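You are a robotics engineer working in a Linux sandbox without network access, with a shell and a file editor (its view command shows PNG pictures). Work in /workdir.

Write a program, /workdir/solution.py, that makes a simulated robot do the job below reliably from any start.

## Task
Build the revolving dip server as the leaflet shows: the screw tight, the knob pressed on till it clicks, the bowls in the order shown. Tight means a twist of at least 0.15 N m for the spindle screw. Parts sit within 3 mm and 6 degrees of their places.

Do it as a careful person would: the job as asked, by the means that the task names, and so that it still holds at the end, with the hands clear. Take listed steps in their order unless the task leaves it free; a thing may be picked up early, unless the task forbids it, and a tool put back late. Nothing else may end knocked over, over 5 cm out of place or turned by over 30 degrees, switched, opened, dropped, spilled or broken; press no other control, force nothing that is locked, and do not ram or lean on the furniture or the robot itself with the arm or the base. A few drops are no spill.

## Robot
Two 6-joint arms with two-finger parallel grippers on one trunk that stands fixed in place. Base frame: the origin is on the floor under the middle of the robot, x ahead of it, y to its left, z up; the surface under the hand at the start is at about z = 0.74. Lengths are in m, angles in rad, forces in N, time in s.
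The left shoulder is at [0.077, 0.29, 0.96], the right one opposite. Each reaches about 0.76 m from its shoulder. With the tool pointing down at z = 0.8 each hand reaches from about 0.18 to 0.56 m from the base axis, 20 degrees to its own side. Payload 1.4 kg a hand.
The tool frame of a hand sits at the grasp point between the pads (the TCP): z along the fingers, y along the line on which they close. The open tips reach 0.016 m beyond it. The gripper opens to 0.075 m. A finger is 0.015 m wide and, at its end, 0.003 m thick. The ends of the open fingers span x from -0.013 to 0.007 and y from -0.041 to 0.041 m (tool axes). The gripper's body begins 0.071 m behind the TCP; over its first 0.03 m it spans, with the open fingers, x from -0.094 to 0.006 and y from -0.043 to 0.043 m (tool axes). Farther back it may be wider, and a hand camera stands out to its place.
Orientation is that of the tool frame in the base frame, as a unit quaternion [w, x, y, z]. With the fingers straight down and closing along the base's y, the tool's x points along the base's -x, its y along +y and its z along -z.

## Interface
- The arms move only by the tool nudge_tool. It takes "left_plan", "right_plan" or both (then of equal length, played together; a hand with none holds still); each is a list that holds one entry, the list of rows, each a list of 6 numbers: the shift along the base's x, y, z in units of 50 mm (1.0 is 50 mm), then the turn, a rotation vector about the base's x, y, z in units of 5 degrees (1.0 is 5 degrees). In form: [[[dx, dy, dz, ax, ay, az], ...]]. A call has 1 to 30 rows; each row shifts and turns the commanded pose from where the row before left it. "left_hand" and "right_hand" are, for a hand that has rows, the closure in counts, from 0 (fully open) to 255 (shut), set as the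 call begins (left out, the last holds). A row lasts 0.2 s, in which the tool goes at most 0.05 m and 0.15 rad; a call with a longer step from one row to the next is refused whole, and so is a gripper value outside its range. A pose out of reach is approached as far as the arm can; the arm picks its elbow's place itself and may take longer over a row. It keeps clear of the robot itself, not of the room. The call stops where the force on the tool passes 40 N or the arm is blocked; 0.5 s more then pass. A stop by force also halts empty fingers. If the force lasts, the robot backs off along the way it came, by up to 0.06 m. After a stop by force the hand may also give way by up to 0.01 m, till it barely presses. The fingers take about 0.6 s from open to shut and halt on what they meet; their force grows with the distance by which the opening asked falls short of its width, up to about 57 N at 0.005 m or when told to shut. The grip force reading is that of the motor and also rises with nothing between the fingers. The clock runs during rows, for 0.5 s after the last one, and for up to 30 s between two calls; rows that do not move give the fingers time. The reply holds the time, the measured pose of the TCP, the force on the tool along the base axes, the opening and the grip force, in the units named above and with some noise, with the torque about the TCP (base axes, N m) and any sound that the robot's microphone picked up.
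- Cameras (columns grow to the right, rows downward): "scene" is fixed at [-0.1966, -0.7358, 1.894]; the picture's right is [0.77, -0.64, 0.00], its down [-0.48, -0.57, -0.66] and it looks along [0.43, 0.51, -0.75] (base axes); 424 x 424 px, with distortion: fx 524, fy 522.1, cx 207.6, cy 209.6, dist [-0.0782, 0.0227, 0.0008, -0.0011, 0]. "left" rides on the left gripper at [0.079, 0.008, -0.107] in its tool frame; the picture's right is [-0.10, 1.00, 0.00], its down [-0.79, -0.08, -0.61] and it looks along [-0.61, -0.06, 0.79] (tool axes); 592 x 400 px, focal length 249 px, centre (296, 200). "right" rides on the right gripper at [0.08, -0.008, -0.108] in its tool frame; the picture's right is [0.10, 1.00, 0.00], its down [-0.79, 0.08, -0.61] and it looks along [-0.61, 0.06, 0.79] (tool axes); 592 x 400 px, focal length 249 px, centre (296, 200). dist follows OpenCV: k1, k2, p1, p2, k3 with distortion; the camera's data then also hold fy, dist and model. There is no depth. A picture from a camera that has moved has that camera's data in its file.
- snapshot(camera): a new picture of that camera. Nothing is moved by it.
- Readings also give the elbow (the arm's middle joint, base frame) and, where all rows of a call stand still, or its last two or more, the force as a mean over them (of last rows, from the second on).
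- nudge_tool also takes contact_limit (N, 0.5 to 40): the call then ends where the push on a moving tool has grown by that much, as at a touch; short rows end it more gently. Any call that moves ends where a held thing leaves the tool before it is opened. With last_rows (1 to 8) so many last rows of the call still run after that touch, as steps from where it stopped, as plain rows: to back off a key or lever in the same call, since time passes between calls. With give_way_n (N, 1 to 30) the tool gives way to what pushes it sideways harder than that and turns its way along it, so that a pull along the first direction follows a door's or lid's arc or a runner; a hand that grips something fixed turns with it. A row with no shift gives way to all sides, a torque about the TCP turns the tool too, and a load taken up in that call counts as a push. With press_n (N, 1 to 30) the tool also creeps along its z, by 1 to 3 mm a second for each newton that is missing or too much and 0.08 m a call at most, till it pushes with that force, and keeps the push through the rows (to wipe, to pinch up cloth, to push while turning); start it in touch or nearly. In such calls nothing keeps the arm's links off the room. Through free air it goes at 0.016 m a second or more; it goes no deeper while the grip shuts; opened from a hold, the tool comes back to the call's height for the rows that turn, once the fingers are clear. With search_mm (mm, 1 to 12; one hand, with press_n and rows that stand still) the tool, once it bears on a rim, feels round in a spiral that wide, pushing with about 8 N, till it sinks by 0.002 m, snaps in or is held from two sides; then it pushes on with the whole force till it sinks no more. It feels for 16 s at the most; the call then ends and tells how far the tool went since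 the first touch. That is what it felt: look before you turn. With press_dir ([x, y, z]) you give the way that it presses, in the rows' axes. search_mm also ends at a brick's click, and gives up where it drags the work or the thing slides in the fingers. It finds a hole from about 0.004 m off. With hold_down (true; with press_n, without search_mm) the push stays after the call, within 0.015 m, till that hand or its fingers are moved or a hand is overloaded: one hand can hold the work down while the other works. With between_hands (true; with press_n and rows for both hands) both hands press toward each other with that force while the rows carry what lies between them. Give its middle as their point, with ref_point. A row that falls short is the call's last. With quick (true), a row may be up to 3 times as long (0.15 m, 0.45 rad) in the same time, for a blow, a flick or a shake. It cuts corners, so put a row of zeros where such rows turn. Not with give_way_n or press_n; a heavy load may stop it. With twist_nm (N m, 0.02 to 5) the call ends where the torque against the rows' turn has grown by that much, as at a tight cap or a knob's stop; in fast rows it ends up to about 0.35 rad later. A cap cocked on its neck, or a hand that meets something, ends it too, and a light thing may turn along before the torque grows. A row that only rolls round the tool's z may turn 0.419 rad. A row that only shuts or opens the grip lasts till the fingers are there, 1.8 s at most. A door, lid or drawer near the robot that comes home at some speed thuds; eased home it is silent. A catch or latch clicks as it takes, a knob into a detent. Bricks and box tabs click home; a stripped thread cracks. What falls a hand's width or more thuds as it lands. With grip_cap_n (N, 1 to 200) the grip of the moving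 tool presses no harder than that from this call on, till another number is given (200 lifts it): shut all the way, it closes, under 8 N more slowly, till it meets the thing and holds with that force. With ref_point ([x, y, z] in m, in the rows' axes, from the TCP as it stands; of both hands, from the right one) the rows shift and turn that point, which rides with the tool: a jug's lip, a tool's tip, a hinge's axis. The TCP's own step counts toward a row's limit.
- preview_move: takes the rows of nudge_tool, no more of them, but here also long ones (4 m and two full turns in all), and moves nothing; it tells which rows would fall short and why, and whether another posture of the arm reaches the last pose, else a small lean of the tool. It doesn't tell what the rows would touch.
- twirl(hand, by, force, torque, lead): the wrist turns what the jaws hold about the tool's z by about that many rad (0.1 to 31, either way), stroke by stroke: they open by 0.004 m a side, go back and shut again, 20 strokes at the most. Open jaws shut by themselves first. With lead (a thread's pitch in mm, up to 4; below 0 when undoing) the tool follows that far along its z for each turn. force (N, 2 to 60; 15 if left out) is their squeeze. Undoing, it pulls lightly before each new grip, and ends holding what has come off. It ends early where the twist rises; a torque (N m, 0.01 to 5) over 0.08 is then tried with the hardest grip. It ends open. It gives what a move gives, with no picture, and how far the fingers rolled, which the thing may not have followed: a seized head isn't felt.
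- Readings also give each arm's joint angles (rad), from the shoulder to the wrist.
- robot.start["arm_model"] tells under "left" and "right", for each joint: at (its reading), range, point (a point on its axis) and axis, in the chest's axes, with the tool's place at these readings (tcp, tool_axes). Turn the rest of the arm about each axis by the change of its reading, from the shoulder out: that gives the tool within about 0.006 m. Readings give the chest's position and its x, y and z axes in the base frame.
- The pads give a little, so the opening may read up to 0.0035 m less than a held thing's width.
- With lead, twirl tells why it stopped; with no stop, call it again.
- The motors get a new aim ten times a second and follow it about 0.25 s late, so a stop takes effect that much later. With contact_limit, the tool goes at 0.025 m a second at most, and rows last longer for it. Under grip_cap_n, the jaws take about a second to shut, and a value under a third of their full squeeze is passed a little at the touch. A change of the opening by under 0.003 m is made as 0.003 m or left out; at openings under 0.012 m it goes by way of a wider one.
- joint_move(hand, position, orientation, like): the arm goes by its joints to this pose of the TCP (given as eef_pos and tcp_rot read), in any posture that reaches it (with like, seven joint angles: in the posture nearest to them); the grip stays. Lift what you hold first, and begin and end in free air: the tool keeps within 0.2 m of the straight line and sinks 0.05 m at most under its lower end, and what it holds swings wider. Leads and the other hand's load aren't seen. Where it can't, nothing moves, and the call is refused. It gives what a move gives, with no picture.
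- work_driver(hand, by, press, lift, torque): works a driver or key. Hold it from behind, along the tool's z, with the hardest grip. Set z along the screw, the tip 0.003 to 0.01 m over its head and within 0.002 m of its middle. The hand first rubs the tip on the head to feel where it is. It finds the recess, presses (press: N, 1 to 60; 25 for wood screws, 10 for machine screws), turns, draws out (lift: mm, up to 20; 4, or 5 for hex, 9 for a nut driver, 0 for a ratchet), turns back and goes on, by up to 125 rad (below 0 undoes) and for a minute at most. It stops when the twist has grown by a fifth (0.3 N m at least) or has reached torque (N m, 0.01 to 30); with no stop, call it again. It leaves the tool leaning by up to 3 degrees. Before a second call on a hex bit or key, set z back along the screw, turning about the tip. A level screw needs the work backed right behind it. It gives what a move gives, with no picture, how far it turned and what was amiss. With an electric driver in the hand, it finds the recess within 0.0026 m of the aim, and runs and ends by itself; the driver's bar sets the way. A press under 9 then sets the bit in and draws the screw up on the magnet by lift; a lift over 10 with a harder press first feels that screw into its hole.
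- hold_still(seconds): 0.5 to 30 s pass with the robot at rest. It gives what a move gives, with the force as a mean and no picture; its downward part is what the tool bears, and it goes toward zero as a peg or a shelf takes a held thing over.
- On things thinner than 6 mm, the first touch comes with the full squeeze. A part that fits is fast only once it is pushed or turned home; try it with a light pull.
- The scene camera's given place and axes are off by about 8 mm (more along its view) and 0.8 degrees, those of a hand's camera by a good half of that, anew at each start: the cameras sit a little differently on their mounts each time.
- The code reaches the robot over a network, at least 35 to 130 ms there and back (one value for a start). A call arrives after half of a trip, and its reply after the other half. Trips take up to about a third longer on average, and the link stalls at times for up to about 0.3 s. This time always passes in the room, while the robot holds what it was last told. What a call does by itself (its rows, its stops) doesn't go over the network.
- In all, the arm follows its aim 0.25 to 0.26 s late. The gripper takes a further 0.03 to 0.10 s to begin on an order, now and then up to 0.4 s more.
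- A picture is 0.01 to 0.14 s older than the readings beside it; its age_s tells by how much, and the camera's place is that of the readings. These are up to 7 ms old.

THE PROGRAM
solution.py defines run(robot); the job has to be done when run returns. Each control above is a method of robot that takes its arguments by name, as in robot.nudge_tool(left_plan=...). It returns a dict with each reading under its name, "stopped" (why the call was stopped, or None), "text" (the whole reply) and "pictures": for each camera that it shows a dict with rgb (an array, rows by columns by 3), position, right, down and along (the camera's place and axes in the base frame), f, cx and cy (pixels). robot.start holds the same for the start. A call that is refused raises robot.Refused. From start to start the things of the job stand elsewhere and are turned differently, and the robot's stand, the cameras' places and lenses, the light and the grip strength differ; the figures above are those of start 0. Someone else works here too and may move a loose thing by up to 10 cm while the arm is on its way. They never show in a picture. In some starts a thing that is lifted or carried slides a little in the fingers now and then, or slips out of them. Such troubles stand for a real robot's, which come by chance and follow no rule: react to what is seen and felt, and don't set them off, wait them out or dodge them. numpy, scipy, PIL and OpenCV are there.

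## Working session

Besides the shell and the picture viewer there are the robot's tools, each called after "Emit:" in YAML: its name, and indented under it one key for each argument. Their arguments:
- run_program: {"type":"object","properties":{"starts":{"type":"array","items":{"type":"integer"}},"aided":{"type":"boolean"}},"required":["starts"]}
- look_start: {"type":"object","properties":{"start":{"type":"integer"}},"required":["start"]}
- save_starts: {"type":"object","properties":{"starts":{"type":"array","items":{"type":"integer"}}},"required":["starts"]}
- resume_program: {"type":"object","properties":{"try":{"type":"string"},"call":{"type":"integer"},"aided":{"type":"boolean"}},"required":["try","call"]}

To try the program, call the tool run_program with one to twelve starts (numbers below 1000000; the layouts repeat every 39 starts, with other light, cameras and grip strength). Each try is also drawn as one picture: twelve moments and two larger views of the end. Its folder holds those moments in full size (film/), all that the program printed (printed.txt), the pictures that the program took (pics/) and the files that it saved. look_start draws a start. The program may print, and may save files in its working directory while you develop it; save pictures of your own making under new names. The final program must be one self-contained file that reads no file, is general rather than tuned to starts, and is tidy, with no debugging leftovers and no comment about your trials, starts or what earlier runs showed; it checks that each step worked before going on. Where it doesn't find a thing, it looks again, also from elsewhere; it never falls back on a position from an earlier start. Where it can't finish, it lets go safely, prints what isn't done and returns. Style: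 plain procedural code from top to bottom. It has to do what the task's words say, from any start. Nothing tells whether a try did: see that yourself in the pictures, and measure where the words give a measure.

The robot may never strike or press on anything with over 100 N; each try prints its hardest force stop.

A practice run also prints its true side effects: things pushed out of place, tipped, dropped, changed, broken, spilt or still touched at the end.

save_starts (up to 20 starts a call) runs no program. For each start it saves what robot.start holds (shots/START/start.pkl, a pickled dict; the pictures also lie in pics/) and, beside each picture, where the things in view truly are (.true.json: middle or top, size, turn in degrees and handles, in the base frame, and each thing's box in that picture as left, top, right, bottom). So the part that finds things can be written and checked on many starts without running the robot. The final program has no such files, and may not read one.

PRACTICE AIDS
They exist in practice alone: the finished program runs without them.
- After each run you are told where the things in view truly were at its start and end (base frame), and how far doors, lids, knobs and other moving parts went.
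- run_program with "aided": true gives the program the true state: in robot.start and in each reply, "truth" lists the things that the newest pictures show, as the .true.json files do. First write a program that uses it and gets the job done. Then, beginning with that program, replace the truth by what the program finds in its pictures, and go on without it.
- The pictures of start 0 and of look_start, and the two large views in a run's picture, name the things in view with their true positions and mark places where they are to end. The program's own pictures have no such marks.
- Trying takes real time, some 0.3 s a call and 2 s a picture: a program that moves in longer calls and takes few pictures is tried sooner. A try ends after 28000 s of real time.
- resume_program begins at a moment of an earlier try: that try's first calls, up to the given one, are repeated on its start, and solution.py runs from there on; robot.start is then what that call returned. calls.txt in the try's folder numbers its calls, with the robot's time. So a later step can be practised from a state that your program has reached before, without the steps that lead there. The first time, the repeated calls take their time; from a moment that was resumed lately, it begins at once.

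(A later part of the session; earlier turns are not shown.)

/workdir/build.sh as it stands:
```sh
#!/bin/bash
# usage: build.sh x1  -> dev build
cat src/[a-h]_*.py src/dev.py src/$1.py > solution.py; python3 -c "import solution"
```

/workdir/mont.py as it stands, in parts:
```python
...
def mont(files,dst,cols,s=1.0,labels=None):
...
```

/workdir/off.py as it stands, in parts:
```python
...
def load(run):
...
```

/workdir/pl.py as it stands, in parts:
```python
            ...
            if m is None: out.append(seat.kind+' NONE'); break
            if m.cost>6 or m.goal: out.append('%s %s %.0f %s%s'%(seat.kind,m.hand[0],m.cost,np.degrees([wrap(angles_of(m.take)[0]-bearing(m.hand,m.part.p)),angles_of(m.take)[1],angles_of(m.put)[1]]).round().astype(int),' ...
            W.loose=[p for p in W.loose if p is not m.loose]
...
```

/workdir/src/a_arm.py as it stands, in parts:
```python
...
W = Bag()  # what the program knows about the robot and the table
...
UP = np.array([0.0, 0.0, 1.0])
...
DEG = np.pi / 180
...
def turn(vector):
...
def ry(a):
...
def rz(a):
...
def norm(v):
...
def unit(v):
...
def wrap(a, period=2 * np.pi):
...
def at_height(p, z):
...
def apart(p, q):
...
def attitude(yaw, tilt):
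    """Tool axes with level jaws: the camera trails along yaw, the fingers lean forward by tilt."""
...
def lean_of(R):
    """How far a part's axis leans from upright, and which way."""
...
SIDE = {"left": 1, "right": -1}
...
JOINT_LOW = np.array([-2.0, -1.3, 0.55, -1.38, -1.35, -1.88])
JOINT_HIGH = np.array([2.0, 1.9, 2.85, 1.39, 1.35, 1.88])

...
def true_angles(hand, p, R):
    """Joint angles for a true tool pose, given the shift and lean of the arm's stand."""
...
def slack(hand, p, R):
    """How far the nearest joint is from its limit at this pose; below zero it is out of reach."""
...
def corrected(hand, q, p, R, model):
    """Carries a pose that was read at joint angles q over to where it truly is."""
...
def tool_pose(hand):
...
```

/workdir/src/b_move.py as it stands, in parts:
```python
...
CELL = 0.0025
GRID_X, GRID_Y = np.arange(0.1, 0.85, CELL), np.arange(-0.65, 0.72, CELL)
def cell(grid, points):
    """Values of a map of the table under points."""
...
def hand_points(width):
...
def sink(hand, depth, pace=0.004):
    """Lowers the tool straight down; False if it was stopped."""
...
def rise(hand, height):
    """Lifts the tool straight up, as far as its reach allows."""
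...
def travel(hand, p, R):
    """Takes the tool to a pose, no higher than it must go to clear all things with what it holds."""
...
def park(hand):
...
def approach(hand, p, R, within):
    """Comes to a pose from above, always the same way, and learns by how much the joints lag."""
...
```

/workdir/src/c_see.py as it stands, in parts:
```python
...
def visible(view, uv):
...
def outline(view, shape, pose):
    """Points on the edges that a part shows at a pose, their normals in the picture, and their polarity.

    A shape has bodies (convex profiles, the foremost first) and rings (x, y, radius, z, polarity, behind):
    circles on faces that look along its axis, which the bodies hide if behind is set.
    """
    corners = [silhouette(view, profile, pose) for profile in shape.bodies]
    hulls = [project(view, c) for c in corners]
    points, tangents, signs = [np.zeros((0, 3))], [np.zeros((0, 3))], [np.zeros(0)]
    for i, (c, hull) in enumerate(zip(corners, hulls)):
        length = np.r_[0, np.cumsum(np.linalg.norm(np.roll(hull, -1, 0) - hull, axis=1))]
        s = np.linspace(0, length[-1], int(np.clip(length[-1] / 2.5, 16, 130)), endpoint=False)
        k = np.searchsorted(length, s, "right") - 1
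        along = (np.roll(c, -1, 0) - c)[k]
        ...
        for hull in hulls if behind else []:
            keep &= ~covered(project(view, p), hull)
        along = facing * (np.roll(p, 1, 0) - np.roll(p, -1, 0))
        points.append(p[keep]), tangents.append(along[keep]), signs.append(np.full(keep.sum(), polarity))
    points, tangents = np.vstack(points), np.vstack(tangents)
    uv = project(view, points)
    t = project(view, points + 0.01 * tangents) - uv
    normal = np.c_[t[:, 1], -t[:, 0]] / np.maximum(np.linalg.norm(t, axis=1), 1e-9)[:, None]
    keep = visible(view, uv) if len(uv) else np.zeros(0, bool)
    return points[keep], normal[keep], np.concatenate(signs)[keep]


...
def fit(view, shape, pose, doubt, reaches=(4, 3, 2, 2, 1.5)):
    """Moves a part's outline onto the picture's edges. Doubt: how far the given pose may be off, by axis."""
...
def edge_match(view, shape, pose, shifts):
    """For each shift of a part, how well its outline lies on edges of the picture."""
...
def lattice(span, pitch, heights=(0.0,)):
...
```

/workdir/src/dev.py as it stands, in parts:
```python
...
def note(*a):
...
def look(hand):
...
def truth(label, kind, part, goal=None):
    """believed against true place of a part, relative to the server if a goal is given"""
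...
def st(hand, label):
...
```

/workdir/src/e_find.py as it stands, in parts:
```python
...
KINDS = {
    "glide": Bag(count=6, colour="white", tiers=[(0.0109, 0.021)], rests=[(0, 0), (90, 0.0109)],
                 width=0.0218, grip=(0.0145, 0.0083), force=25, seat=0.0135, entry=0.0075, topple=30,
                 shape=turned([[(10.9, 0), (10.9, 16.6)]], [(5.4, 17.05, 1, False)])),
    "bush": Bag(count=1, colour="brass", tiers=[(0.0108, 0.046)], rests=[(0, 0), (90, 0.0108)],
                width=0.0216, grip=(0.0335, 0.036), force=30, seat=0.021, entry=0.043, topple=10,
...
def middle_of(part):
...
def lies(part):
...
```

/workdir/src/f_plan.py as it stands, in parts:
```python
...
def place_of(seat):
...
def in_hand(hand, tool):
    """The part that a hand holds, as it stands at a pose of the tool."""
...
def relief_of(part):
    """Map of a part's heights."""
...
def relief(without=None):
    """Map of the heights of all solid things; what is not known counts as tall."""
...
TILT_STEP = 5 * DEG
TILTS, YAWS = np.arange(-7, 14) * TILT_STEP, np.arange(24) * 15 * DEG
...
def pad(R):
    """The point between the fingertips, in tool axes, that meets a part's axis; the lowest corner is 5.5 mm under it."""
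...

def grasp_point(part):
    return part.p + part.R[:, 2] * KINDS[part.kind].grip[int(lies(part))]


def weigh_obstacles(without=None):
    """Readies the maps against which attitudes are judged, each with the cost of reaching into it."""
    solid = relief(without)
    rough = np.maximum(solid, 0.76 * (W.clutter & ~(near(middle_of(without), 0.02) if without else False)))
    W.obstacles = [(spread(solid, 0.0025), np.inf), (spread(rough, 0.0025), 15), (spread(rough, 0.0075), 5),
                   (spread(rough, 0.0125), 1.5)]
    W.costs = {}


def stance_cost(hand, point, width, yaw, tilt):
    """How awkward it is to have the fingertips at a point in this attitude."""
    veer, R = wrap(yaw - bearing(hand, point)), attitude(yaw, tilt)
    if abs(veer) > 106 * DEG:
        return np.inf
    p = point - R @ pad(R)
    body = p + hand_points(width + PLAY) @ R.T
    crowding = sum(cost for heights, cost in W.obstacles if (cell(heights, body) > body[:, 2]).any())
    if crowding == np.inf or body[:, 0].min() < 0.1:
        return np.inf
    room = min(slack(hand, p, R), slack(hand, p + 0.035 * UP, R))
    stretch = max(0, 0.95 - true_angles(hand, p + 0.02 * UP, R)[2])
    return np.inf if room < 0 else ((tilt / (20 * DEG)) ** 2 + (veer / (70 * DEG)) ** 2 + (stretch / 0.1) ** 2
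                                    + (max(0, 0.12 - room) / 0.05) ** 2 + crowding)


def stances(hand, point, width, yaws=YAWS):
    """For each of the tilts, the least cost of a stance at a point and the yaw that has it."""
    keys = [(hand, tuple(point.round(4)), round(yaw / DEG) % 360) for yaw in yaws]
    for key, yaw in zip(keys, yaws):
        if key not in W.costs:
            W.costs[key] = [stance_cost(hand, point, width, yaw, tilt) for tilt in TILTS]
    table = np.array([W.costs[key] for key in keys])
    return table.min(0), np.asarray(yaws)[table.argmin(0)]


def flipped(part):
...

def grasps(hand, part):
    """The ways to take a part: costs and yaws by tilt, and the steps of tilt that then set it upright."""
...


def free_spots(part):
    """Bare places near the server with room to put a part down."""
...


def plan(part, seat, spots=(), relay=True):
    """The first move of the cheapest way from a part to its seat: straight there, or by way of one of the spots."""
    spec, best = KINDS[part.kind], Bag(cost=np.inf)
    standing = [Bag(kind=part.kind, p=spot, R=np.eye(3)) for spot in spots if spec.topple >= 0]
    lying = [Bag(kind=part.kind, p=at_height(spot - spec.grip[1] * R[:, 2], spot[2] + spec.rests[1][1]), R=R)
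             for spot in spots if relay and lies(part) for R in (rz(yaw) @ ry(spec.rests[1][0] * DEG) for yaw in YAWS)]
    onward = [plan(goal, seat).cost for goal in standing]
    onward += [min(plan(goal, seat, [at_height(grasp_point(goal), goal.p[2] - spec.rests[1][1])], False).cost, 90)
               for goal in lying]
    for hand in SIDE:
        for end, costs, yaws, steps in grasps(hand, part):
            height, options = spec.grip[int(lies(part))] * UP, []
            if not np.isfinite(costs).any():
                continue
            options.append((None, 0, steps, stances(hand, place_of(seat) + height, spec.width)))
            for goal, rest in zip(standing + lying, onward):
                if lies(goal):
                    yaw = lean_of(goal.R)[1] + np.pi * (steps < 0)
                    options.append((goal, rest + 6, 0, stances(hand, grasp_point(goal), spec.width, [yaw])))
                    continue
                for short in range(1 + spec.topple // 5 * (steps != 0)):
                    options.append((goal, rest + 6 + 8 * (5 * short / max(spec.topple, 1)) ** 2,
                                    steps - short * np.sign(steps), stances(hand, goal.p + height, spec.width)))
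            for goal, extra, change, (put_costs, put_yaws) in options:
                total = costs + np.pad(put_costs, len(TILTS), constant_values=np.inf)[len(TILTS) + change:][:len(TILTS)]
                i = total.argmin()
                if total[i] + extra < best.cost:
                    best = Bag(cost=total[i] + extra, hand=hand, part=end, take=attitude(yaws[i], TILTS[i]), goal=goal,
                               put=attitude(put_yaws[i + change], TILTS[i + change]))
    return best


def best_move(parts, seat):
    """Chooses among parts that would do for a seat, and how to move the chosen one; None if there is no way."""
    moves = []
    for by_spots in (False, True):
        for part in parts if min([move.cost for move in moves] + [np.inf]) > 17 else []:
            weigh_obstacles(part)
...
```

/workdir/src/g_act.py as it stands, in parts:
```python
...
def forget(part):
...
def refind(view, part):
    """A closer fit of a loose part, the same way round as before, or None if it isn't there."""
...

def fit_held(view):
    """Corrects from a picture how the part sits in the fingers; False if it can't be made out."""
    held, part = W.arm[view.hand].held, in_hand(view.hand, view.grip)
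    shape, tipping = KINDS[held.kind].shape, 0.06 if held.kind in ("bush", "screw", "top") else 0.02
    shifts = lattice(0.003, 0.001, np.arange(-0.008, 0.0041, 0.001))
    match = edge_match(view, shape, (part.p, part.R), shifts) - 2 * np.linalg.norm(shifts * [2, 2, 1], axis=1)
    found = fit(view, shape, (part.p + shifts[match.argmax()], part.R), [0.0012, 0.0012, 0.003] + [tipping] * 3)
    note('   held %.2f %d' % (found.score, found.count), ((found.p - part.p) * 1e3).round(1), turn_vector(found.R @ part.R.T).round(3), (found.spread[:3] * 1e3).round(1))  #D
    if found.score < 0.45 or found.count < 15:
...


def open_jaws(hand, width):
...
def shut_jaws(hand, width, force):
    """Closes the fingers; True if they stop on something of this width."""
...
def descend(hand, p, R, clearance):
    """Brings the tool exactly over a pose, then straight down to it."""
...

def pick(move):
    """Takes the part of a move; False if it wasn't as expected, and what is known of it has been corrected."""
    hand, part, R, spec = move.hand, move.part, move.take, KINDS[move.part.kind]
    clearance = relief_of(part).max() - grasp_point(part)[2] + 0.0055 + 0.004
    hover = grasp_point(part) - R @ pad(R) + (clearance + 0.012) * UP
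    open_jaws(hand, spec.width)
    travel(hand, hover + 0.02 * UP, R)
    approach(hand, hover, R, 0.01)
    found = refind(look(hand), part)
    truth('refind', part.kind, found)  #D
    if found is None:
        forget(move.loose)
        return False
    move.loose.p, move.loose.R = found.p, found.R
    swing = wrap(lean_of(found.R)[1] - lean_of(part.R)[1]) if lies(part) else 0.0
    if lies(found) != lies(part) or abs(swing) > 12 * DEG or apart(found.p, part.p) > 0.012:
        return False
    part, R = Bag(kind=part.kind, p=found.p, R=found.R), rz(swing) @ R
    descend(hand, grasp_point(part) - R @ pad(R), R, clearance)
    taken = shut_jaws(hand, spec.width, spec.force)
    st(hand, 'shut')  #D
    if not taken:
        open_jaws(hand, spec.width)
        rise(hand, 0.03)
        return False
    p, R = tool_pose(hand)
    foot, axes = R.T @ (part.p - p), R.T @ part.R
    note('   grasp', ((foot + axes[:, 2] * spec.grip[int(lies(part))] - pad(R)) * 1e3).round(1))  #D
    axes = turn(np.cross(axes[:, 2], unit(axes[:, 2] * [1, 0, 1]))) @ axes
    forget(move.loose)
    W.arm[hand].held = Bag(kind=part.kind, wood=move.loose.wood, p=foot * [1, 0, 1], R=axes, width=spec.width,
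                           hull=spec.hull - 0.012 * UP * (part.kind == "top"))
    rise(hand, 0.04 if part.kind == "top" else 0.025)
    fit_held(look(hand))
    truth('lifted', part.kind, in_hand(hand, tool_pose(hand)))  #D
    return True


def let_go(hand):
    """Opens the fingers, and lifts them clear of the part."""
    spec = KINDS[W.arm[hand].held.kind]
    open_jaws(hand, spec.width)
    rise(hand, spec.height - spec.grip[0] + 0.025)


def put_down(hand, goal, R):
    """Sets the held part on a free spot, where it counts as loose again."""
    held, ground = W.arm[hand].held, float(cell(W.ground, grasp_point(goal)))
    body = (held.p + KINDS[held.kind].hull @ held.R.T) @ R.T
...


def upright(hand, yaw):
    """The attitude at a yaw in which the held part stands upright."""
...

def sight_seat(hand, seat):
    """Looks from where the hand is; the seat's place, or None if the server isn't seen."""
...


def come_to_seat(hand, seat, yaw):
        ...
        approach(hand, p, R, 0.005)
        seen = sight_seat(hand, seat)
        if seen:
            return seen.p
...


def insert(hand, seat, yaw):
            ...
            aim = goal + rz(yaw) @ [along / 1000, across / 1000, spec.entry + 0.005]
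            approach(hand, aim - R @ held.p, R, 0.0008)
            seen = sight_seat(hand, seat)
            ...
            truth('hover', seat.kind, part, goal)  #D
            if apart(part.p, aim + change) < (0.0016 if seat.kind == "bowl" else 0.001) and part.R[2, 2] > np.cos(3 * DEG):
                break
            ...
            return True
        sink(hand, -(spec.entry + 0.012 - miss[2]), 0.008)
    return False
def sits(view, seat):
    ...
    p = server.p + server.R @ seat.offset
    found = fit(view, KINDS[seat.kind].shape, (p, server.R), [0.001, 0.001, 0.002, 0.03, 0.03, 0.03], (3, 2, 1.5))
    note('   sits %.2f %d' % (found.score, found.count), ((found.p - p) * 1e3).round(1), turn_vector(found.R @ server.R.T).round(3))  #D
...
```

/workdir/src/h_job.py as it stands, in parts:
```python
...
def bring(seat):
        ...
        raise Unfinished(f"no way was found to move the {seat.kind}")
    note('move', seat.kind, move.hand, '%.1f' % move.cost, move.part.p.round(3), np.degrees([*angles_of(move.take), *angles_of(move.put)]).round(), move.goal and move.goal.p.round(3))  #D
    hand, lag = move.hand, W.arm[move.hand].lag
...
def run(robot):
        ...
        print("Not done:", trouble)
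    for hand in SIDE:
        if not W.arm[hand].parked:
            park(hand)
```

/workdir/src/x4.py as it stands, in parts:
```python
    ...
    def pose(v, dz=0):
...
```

```bash
cd /workdir && python3 - <<'E'
def sub(f,a,b,n=1):
    s=open(f'src/{f}.py').read(); assert a in s,(f,a); open(f'src/{f}.py','w').write(s.replace(a,b))
sub('c_see','''    keep = visible(view, uv) if len(uv) else np.zeros(0, bool)
''','''    keep = visible(view, uv) if len(uv) else np.zeros(0, bool)
    keep &= (points - pose[0]) @ pose[1][:, 2] > getattr(shape, "sunk", -1)
''')
sub('c_see','''    circles on faces that look along its axis, which the bodies hide if behind is set.
''','''    circles on faces that look along its axis, which the bodies hide if behind is set. It may be sunk by some depth.
''')
sub('g_act','''def fit_held(view):
    """Corrects from a picture how the part sits in the fingers; False if it can't be made out."""
    held, part = W.arm[view.hand].held, in_hand(view.hand, view.grip)
    shape, tipping = KINDS[held.kind].shape, 0.06 if held.kind in ("bush", "screw", "top") else 0.02
    shifts = lattice(0.003, 0.001, np.arange(-0.008, 0.0041, 0.001))
    match = edge_match(view, shape, (part.p, part.R), shifts) - 2 * np.linalg.norm(shifts * [2, 2, 1], axis=1)
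    found = fit(view, shape, (part.p + shifts[match.argmax()], part.R), [0.0012, 0.0012, 0.003] + [tipping] * 3)
''','''def sunk_shape(kind):
    """The shape of a part without what its seat hides."""
    spec = KINDS[kind]
    return Bag(**vars(spec.shape), sunk=spec.entry + 0.0005 if kind in ("glide", "screw", "bowl") else -1)


def fit_held(view, sunk=False):
    """Corrects from a picture how the part sits in the fingers; False if it can't be made out."""
    held, part = W.arm[view.hand].held, in_hand(view.hand, view.grip)
    shape = sunk_shape(held.kind) if sunk else KINDS[held.kind].shape
    doubt = [0.0012, 0.0012, 0.002] + [0.06 if held.kind in ("bush", "screw", "top") else 0.02] * 3
    shifts = lattice(0.003, 0.001, np.arange(-0.012, 0.0081, 0.001))
    slid = shifts[(edge_match(view, shape, (part.p, part.R), shifts) - 2 * np.linalg.norm(shifts * [2, 2, 1], axis=1)).argmax()]
    same, other = (fit(view, shape, (part.p + shift, part.R), doubt, (3, 2, 2, 1.5)) for shift in (0, slid))
    found = other if other.score > same.score + 0.12 else same
''')
sub('g_act','''def sight_seat(hand, seat):''','''def sight_seat(hand, seat, sunk=False):''')
sub('g_act','''    fit_held(view)
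    server =''','''    fit_held(view, sunk)
    server =''')
sub('g_act','''        seen = sight_seat(hand, seat)
        miss =''','''        seen = sight_seat(hand, seat, True)
        miss =''')
sub('g_act','''found = fit(view, KINDS[seat.kind].shape, (p, server.R)''','''found = fit(view, sunk_shape(seat.kind), (p, server.R)''')
sub('g_act','''approach(hand, aim - R @ held.p, R, 0.0008)''','''approach(hand, aim - R @ held.p, R, 0.001)''')
sub('g_act','''(0.0016 if seat.kind == "bowl" else 0.001)''','''0.0013''')
sub('g_act','''sink(hand, -(spec.entry + 0.012 - miss[2]), 0.008)''','''sink(hand, miss[2] - spec.entry - 0.012, 0.008)''')
sub('f_plan','''stretch = max(0, 0.95 - true_angles''','''stretch = max(0, 1.25 - true_angles''')
sub('f_plan','''(stretch / 0.1) ** 2''','''(stretch / 0.2) ** 2''')
sub('d_cal','''    for hand in SIDE:
        park(hand)
''','''    for hand in SIDE:
        W.reply = robot.joint_move(hand=hand, position=robot.start[hand + "_eef_pos"], orientation=robot.start[hand + "_tcp_rot"],
                                   like=robot.start[hand + "_joint angles"])
    for hand in SIDE:
        park(hand)
''')
E
./build.sh xf; cat > mp.py <<'E'
from off import *
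def picture(part=None):
    h=relief(part); im=cv2.applyColorMap(np.clip((h-.735)/.115*255,0,255).astype(np.uint8),cv2.COLORMAP_VIRIDIS)
    im[W.clutter&(h<.755)]=(90,90,200); 
    for p in W.loose:
        if lies(p):
            q=[(int((x[1]-GRID_Y[0])/CELL),int((x[0]-GRID_X[0])/CELL)) for x in (p.p,p.p+p.R[:,2]*.05)]; cv2.arrowedLine(im,*q,(255,255,255),1)
    return im[::-1,::-1].copy()
if __name__=='__main__':
    S=pickle.load(open('v/stock_017.pkl','rb')); ims=[]
    for r in sys.argv[1:]:
        vars(W).update(pickle.loads(zlib.decompress(S['017_start'+r]))); ims.append(picture())
        print([(p.kind,p.p.round(3),np.degrees(lean_of(p.R)).round()) for p in W.loose if lies(p)])
    mont(ims,'v/a.png',2,1.6,sys.argv[1:])
E
python3 mp.py 27 3
```

```text
[('screw', array([ 0.434, -0.161,  0.752]), array([  79., -167.])), ('glide', array([0.607, 0.223, 0.751]), array([90., 89.]))]
[('screw', array([ 0.234, -0.292,  0.752]), array([79., 41.]))]
```

View /workdir/v/a.png

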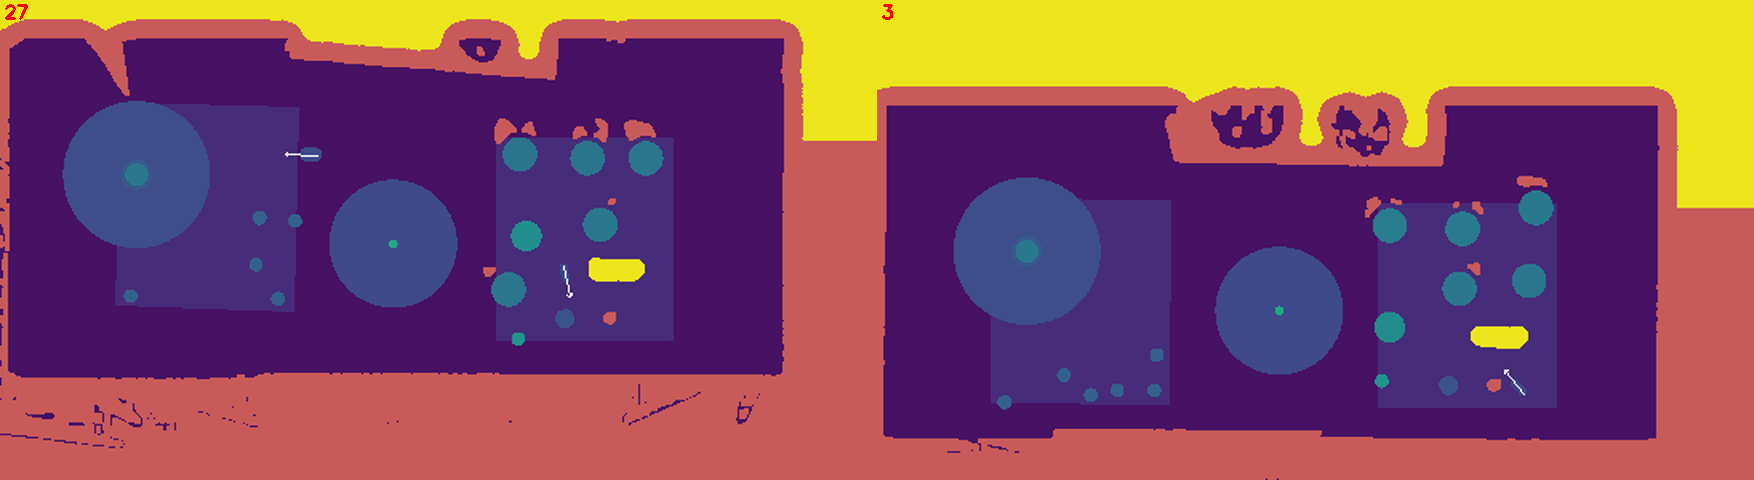

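```bash
cd /workdir && python3 - <<'E'
from off import *
S=pickle.load(open('v/stock_017.pkl','rb')); vars(W).update(pickle.loads(zlib.decompress(S['017_start3'])))
p=[p for p in W.loose if p.kind=='screw'][0]; weigh_obstacles(p); g=grasp_point(p)
for t in TILTS[3:18]:
    R=attitude(lean_of(p.R)[1],t); P=g-R@pad(R); body=P+hand_points(.0264)@R.T
    print(round(t/DEG),[(body[:,2]-cell(h,body)).min().round(3) for h,c in W.obstacles],body[:,0].min().round(3),true_angles('right',P,R).round(2),round(slack('right',P,R),2))
E
python3 - <<'E'
import pickle
d=pickle.load(open('/workdir/shots/3/start.pkl','rb')); print([j['range'] for j in d['arm_model']['right']['joints']] if 'joints' in d['arm_model']['right'] else d['arm_model']['right'])
E
```

```text
-20 [np.float64(-0.068), np.float64(-0.068), np.float64(-0.072), np.float64(-0.075)] 0.198 [ 0.35  0.54  2.25  0.69 -0.12  0.36] 0.6
-15 [np.float64(-0.064), np.float64(-0.064), np.float64(-0.068), np.float64(-0.072)] 0.189 [ 0.33  0.46  2.33  0.61 -0.09  0.38] 0.52
-10 [np.float64(-0.055), np.float64(-0.055), np.float64(-0.064), np.float64(-0.068)] 0.179 [ 0.3   0.38  2.41  0.53 -0.06  0.41] 0.44
-5 [np.float64(-0.051), np.float64(-0.051), np.float64(-0.055), np.float64(-0.06)] 0.17 [ 0.28  0.31  2.49  0.44 -0.03  0.44] 0.36
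0 [np.float64(-0.041), np.float64(-0.041), np.float64(-0.046), np.float64(-0.057)] 0.161 [0.25 0.23 2.57 0.36 0.01 0.47] 0.28
5 [np.float64(-0.013), np.float64(-0.013), np.float64(-0.036), np.float64(-0.047)] 0.152 [0.21 0.16 2.64 0.29 0.05 0.5 ] 0.21
10 [np.float64(-0.007), np.float64(-0.007), np.float64(-0.008), np.float64(-0.037)] 0.145 [0.17 0.09 2.71 0.21 0.1  0.54] 0.14
15 [np.float64(-0.003), np.float64(-0.003), np.float64(-0.007), np.float64(-0.027)] 0.138 [0.12 0.02 2.79 0.14 0.15 0.58] 0.07
20 [np.float64(0.002), np.float64(0.002), np.float64(-0.006), np.float64(-0.007)] 0.131 [ 0.07 -0.04  2.85  0.06  0.21  0.62] -0.0
25 [np.float64(0.002), np.float64(0.002), np.float64(-0.005), np.float64(-0.007)] 0.126 [ 0.01 -0.09  2.92 -0.01  0.28  0.66] -0.07
30 [np.float64(0.002), np.float64(0.002), np.float64(-0.004), np.float64(-0.006)] 0.121 [-0.07 -0.12  2.98 -0.08  0.36  0.71] -0.13
35 [np.float64(0.002), np.float64(0.002), np.float64(-0.003), np.float64(-0.006)] 0.117 [-0.15 -0.13  3.04 -0.16  0.45  0.77] -0.19
40 [np.float64(0.002), np.float64(0.002), np.float64(-0.003), np.float64(-0.006)] 0.114 [-0.25 -0.12  3.09 -0.25  0.55  0.84] -0.24
45 [np.float64(0.002), np.float64(0.002), np.float64(-0.002), np.float64(-0.005)] 0.112 [-0.35 -0.06  3.13 -0.35  0.66  0.91] -0.28
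50 [np.float64(0.002), np.float64(-0.01), np.float64(-0.01), np.float64(-0.01)] 0.111 [-0.46  0.04  3.15 -0.45  0.78  1.01] -0.3
{'at': [0.56968, 0.31625, 0.0, 1.51477, 1.29818, 1.56224, 0.56653], 'range': [[-2.58309, 3.01942], [-1.53589, 2.05949], [0.0, 0.0], [0.03491, 3.05433], [-1.53589, 1.53589], [0.03491, 3.10669], [-2.05949, 2.05949]], 'point': [[0.06, -0.3, -0.0409], [0.0768, -0.2892, 0.0], [0.0768, -0.2892, 0.0], [0.146, -0.2449, 0.2509], [0.3583, -0.1089, 0.2458], [0.3924, -0.0871, 0.1723], [0.3593, -0.1079, 0.1366]], 'axis': [[0.0, 0.0, 1.0], [-0.5394, 0.8421, 0.0], [0.0, 0.0, 0.0], [-0.5394, 0.8421, 0.0], [-0.5394, 0.8421, 0.0], [-0.842, -0.5393, -0.0123], [0.0057, 0.0139, -0.9999]], 'slides': [False, False, False, False, False, False, False], 'tcp': [0.3161, -0.1062, 0.0053], 'tool_axes': [[-1.0, -0.0032, -0.0058], [-0.0033, 0.9999, 0.0139], [0.0057, 0.0139, -0.9999]]}
```

```bash
cd /workdir && cat > ed.py <<'E'
def sub(f,a,b):
    s=open(f'/workdir/src/{f}.py').read(); assert a in s,(f,a); open(f'/workdir/src/{f}.py','w').write(s.replace(a,b))
def between(f,a,b,new):
    s=open(f'/workdir/src/{f}.py').read(); i=s.index(a); j=s.index(b,i+1) if b else len(s); open(f'/workdir/src/{f}.py','w').write(s[:i]+new+s[j:])
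E
python3 - <<'E'
from ed import *
sub('a_arm','[2.0, 1.9, 2.85,','[2.0, 1.9, 2.9,')
between('f_plan','def grasp_point(part)','def weigh_obstacles','')
sub('f_plan','keys = [(hand, tuple(point.round(4)), round','keys = [(hand, tuple(point.round(4)), width, round')
between('f_plan','def grasps(hand, part)','def free_spots','''def grasps(part):
    """The ways to take a part: where along its axis, with what gap and yaws, and the steps of tilt that set it upright.

    A lying part can also be taken by its two ends, but only to lay it down elsewhere.
    """
    spec = KINDS[part.kind]
    if not lies(part):
        return [Bag(part=part, along=spec.grip[0], width=spec.width, yaws=YAWS, steps=0)]
    ways = [Bag(part=part, along=spec.height / 2, width=spec.height, yaws=[lean_of(part.R)[1] + yaw], steps=None)
            for yaw in (np.pi / 2, -np.pi / 2)]
    for end in [part] + [flipped(part)] * (part.kind == "bush"):
        lean, toward = lean_of(end.R)
        ways += [Bag(part=end, along=spec.grip[1], width=spec.width, yaws=[toward + yaw], steps=sign * round(lean / TILT_STEP))
                 for yaw, sign in ((0, 1), (np.pi, -1))]
    return ways


def grasp_point(part, grasp):
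    return part.p + part.R[:, 2] * grasp.along + 0.001 * UP * (grasp.steps is None)


''')
between('f_plan','def plan(part','def best_move','''def plan(part, seat, spots=(), relay=True):
    """The first move of the cheapest way from a part to its seat: straight there, or by way of one of the spots."""
    spec, best, goals = KINDS[part.kind], Bag(cost=np.inf), []
    for spot in spots:
        if spec.topple >= 0:
            goal = Bag(kind=part.kind, p=spot, R=np.eye(3))
            goals.append((goal, 6 + plan(goal, seat).cost))
        for yaw in YAWS if relay and lies(part) else []:
            R = rz(yaw) @ ry(spec.rests[1][0] * DEG)
            goal = Bag(kind=part.kind, p=at_height(spot - spec.grip[1] * R[:, 2], spot[2] + spec.rests[1][1]), R=R)
            goals.append((goal, 6 + min(plan(goal, seat, [spot], False).cost, 90)))
    for hand, grasp in ((hand, grasp) for hand in SIDE for grasp in grasps(part) if grasp.steps is not None or relay and spots):
        costs, yaws = stances(hand, grasp_point(grasp.part, grasp), grasp.width, grasp.yaws)
        if not np.isfinite(costs).any():
            continue
        options = []
        if grasp.steps is not None:
            options.append((None, 0, grasp.steps, stances(hand, place_of(seat) + grasp.along * UP, grasp.width)))
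        for goal, onward in goals:
            if lies(goal):
                yaw = grasp.yaws[0] + lean_of(goal.R)[1] - lean_of(grasp.part.R)[1]
                options.append((goal, onward + 8 * (grasp.steps is None), 0,
                                stances(hand, grasp_point(goal, grasp), grasp.width, [yaw])))
            elif grasp.steps is not None:
                options += [(goal, onward + 8 * (5 * short / max(spec.topple, 1)) ** 2, grasp.steps - short * np.sign(grasp.steps),
                             stances(hand, grasp_point(goal, grasp), grasp.width))
                            for short in range(1 + spec.topple // 5 * lies(part))]
        for goal, extra, steps, (put_costs, put_yaws) in options:
            total = extra + costs + np.r_[costs + np.inf, put_costs, costs + np.inf][len(TILTS) + steps:][:len(TILTS)]
            i = total.argmin()
            if total[i] < best.cost:
                best = Bag(cost=total[i], hand=hand, grasp=grasp, take=attitude(yaws[i], TILTS[i]), goal=goal,
                           put=attitude(put_yaws[i + steps], TILTS[i + steps]))
    return best


''')
between('g_act','def pick(move)','def let_go','''def pick(move):
    """Takes the part of a move; False if it wasn't as expected, and what is known of it has been corrected."""
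    hand, grasp, part, R = move.hand, move.grasp, move.grasp.part, move.take
    spec, point = KINDS[part.kind], grasp_point(part, grasp)
    clearance = relief_of(part).max() - point[2] + 0.01
    hover = point - R @ pad(R) + (clearance + 0.012) * UP
    open_jaws(hand, grasp.width)
    travel(hand, hover + 0.02 * UP, R)
    approach(hand, hover, R, 0.01)
    found = refind(look(hand), part)
    truth('refind', part.kind, found)  #D
    if found is None:
        forget(move.loose)
        return False
    move.loose.p, move.loose.R = found.p, found.R
    swing = wrap(lean_of(found.R)[1] - lean_of(part.R)[1]) if lies(part) else 0.0
    if lies(found) != lies(part) or abs(swing) > 12 * DEG or apart(grasp_point(found, grasp), point) > 0.012:
        return False
    point, R = grasp_point(move.loose, grasp), rz(swing) @ R
    descend(hand, point - R @ pad(R), R, clearance)
    taken = shut_jaws(hand, grasp.width, spec.force)
    st(hand, 'shut')  #D
    if not taken:
        open_jaws(hand, grasp.width)
        rise(hand, 0.03)
        return False
    p, R = tool_pose(hand)
    point, axes = R.T @ (point - p), R.T @ found.R
    note('   grasp', ((point - pad(R)) * 1e3).round(1))  #D
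    axes = turn(np.cross(axes[:, 2], unit(axes[:, 2] * ([0, 1, 0] if grasp.steps is None else [1, 0, 1])))) @ axes
    forget(move.loose)
    W.arm[hand].held = Bag(kind=part.kind, wood=move.loose.wood, p=point * [1, 0, 1] - grasp.along * axes[:, 2], R=axes,
                           width=grasp.width, hull=spec.hull - 0.012 * UP * (part.kind == "top"))
    rise(hand, 0.04 if part.kind == "top" else 0.025)
    fit_held(look(hand))
    truth('lifted', part.kind, in_hand(hand, tool_pose(hand)))  #D
    return True


''')
sub('g_act','''    spec = KINDS[W.arm[hand].held.kind]
    open_jaws(hand, spec.width)
''','''    spec = KINDS[W.arm[hand].held.kind]
    open_jaws(hand, W.arm[hand].held.width)
''')
sub('g_act','float(cell(W.ground, grasp_point(goal)))','float(cell(W.ground, middle_of(goal)))')
sub('h_job','move.part.p.round(3)','move.loose.p.round(3)')
E
sed -i 's/m.part.p/m.loose.p/; s/>6 or m.goal/>9 or m.goal/' pl.py; ./build.sh xf; python3 pl.py 27 3 21 13
```

```text
017_start13 [ 0.439 -0.05   0.74 ] [0.384 0.005 0.74 ] 707 0.076 0.000
   glide l 16 [ 38 -25  50]>[ 0.29 -0.12]; screw r 11 [-31 -25  55] 13s
017_start21 [ 0.55  -0.019  0.74 ] [0.44  0.006 0.74 ] 444 0.159 0.041
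   screw r 35 [45 45 45]>[ 0.43 -0.27]L; screw r 11 [ 55 -20  60]; bowl r 11 [ 5 45 45]; bowl r 14 [15 50 50] 10s
017_start27 [0.468 0.104 0.74 ] [0.388 0.074 0.74 ] 285 0.075 0.000
   glide NONE; screw r 13 [ -7  45 -35] 12s
017_start3 [0.363 0.09  0.74 ] [0.363 0.09  0.74 ] 674 0.000 0.000
   screw r 27 [39 20 20]>[0.22 0.18]L; screw l 9 [ 81 -35  45] 11s
```

Emit:
run_program:
  starts: [22,0]
  aided: true

```text
start 22: the program ran to its end; ended at 1721 s after 1246 calls; force stops 0; side effects: none; picture: runs/019_start22/film.png
truly, at the start (base frame, m): server base middle [0.436, 0.046, 0.772], turned -74.0 degrees; ball glide middle [0.372, 0.389, 0.759], turned 95.0 degrees; ball glide middle [0.336, 0.387, 0.759], turned -89.0 degrees; ball glide middle [0.337, 0.329, 0.759], turned -89.0 degrees; ball glide middle [0.347, 0.281, 0.759], turned -168.0 degrees; ball glide middle [0.336, 0.244, 0.759], turned -5.0 degrees; ball glide middle [0.395, 0.213, 0.759], turned -89.0 degrees; spindle bush middle [0.331, -0.185, 0.772], turned 38.0 degrees; server top middle [0.554, 0.383, 0.765], turned 84.0 degrees; stepped washer middle [0.307, -0.271, 0.759], turned -82.0 degrees; walnut dip bowl middle [0.476, -0.283, 0.764], turned -82.0 degrees; cherry dip bowl middle [0.482, -0.386, 0.764], turned 54.0 degrees; purpleheart dip bowl middle [0.513, -0.153, 0.764], turned -18.0 degrees; oak dip bowl middle [0.352, -0.42, 0.764], turned -78.0 degrees; padauk dip bowl middle [0.56, -0.271, 0.764], turned -82.0 degrees; spindle screw middle [0.317, -0.34, 0.762], turned -82.0 degrees
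truly, at the end (base frame, m): server base middle [0.436, 0.046, 0.772], turned -75.0 degrees; ball glide middle [0.659, -0.194, 0.751], turned 123.0 degrees; server top middle [0.436, 0.047, 0.791], turned 55.0 degrees; walnut dip bowl middle [0.41, 0.122, 0.796], turned 35.0 degrees; cherry dip bowl middle [0.357, 0.045, 0.796], turned 106.0 degrees; purpleheart dip bowl middle [0.413, -0.029, 0.796], turned 1.0 degrees; oak dip bowl middle [0.502, 0.001, 0.796], turned 2.0 degrees; padauk dip bowl middle [0.5, 0.094, 0.796], turned -19.0 degrees; dome knob middle [0.436, 0.047, 0.814], turned -179.0 degrees; blue tee hex key middle [0.395, -0.34, 0.797], turned -82.0 degrees; second server parts board middle [0.435, -0.284, 0.764], turned -82.0 degrees; first server parts board middle [0.475, 0.332, 0.744], turned -89.0 degrees; finishing pyramid middle [0.519, 0.707, 0.9], turned 90.0 degrees
Not done: the walnut bowl could not be fitted

start 0: the program ran to its end; ended at 382 s after 293 calls; force stops 0; side effects: none; picture: runs/019_start0/film.png
truly, at the start (base frame, m): server base middle [0.364, 0.056, 0.772], turned 4.0 degrees; ball glide middle [0.228, 0.426, 0.759], turned 77.0 degrees; ball glide middle [0.268, 0.425, 0.759], turned -164.0 degrees; ball glide middle [0.246, 0.36, 0.759], turned -26.0 degrees; ball glide middle [0.377, 0.235, 0.759], turned -50.0 degrees; ball glide middle [0.331, 0.236, 0.759], turned 145.0 degrees; ball glide middle [0.522, 0.255, 0.759], turned 159.0 degrees; spindle bush middle [0.231, -0.152, 0.772], turned -57.0 degrees; server top middle [0.444, 0.44, 0.765], turned 163.0 degrees; stepped washer middle [0.255, -0.21, 0.759], turned -90.0 degrees; walnut dip bowl middle [0.415,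 -0.298, 0.764], turned 118.0 degrees; cherry dip bowl middle [0.536, -0.359, 0.764], turned 16.0 degrees; purpleheart dip bowl middle [0.505, -0.155, 0.764], turned -90.0 degrees; oak dip bowl middle [0.423, -0.115, 0.764], turned -136.0 degrees; padauk dip bowl middle [0.505, -0.245, 0.764], turned -90.0 degrees; spindle screw middle [0.329, -0.225, 0.754], turned -161.0 degrees
truly, at the end (base frame, m): server base middle [0.364, 0.056, 0.772], turned 4.0 degrees; ball glide middle [0.334, -0.007, 0.764], turned 3.0 degrees; ball glide middle [0.434, 0.061, 0.764], turned 136.0 degrees; ball glide middle [0.295, 0.051, 0.764], turned -80.0 degrees; ball glide middle [0.395, 0.118, 0.764], turned 130.0 degrees; ball glide middle [0.404, -0.002, 0.764], turned 114.0 degrees; spindle bush middle [0.231, -0.152, 0.772], turned -57.0 degrees; server top middle [0.444, 0.44, 0.765], turned 163.0 degrees; stepped washer middle [0.255, -0.21, 0.759], turned -90.0 degrees; walnut dip bowl middle [0.415, -0.298, 0.764], turned 118.0 degrees; cherry dip bowl middle [0.536, -0.359, 0.764], turned 16.0 degrees; purpleheart dip bowl middle [0.505, -0.155, 0.764], turned -90.0 degrees; oak dip bowl middle [0.423, -0.115, 0.764], turned -136.0 degrees; padauk dip bowl middle [0.505, -0.245, 0.764], turned -90.0 degrees; spindle screw middle [0.329, -0.225, 0.754], turned -161.0 degrees; dome knob middle [0.324, -0.148, 0.77], turned -32.0 degrees
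Not done: the server was lost from sight
```

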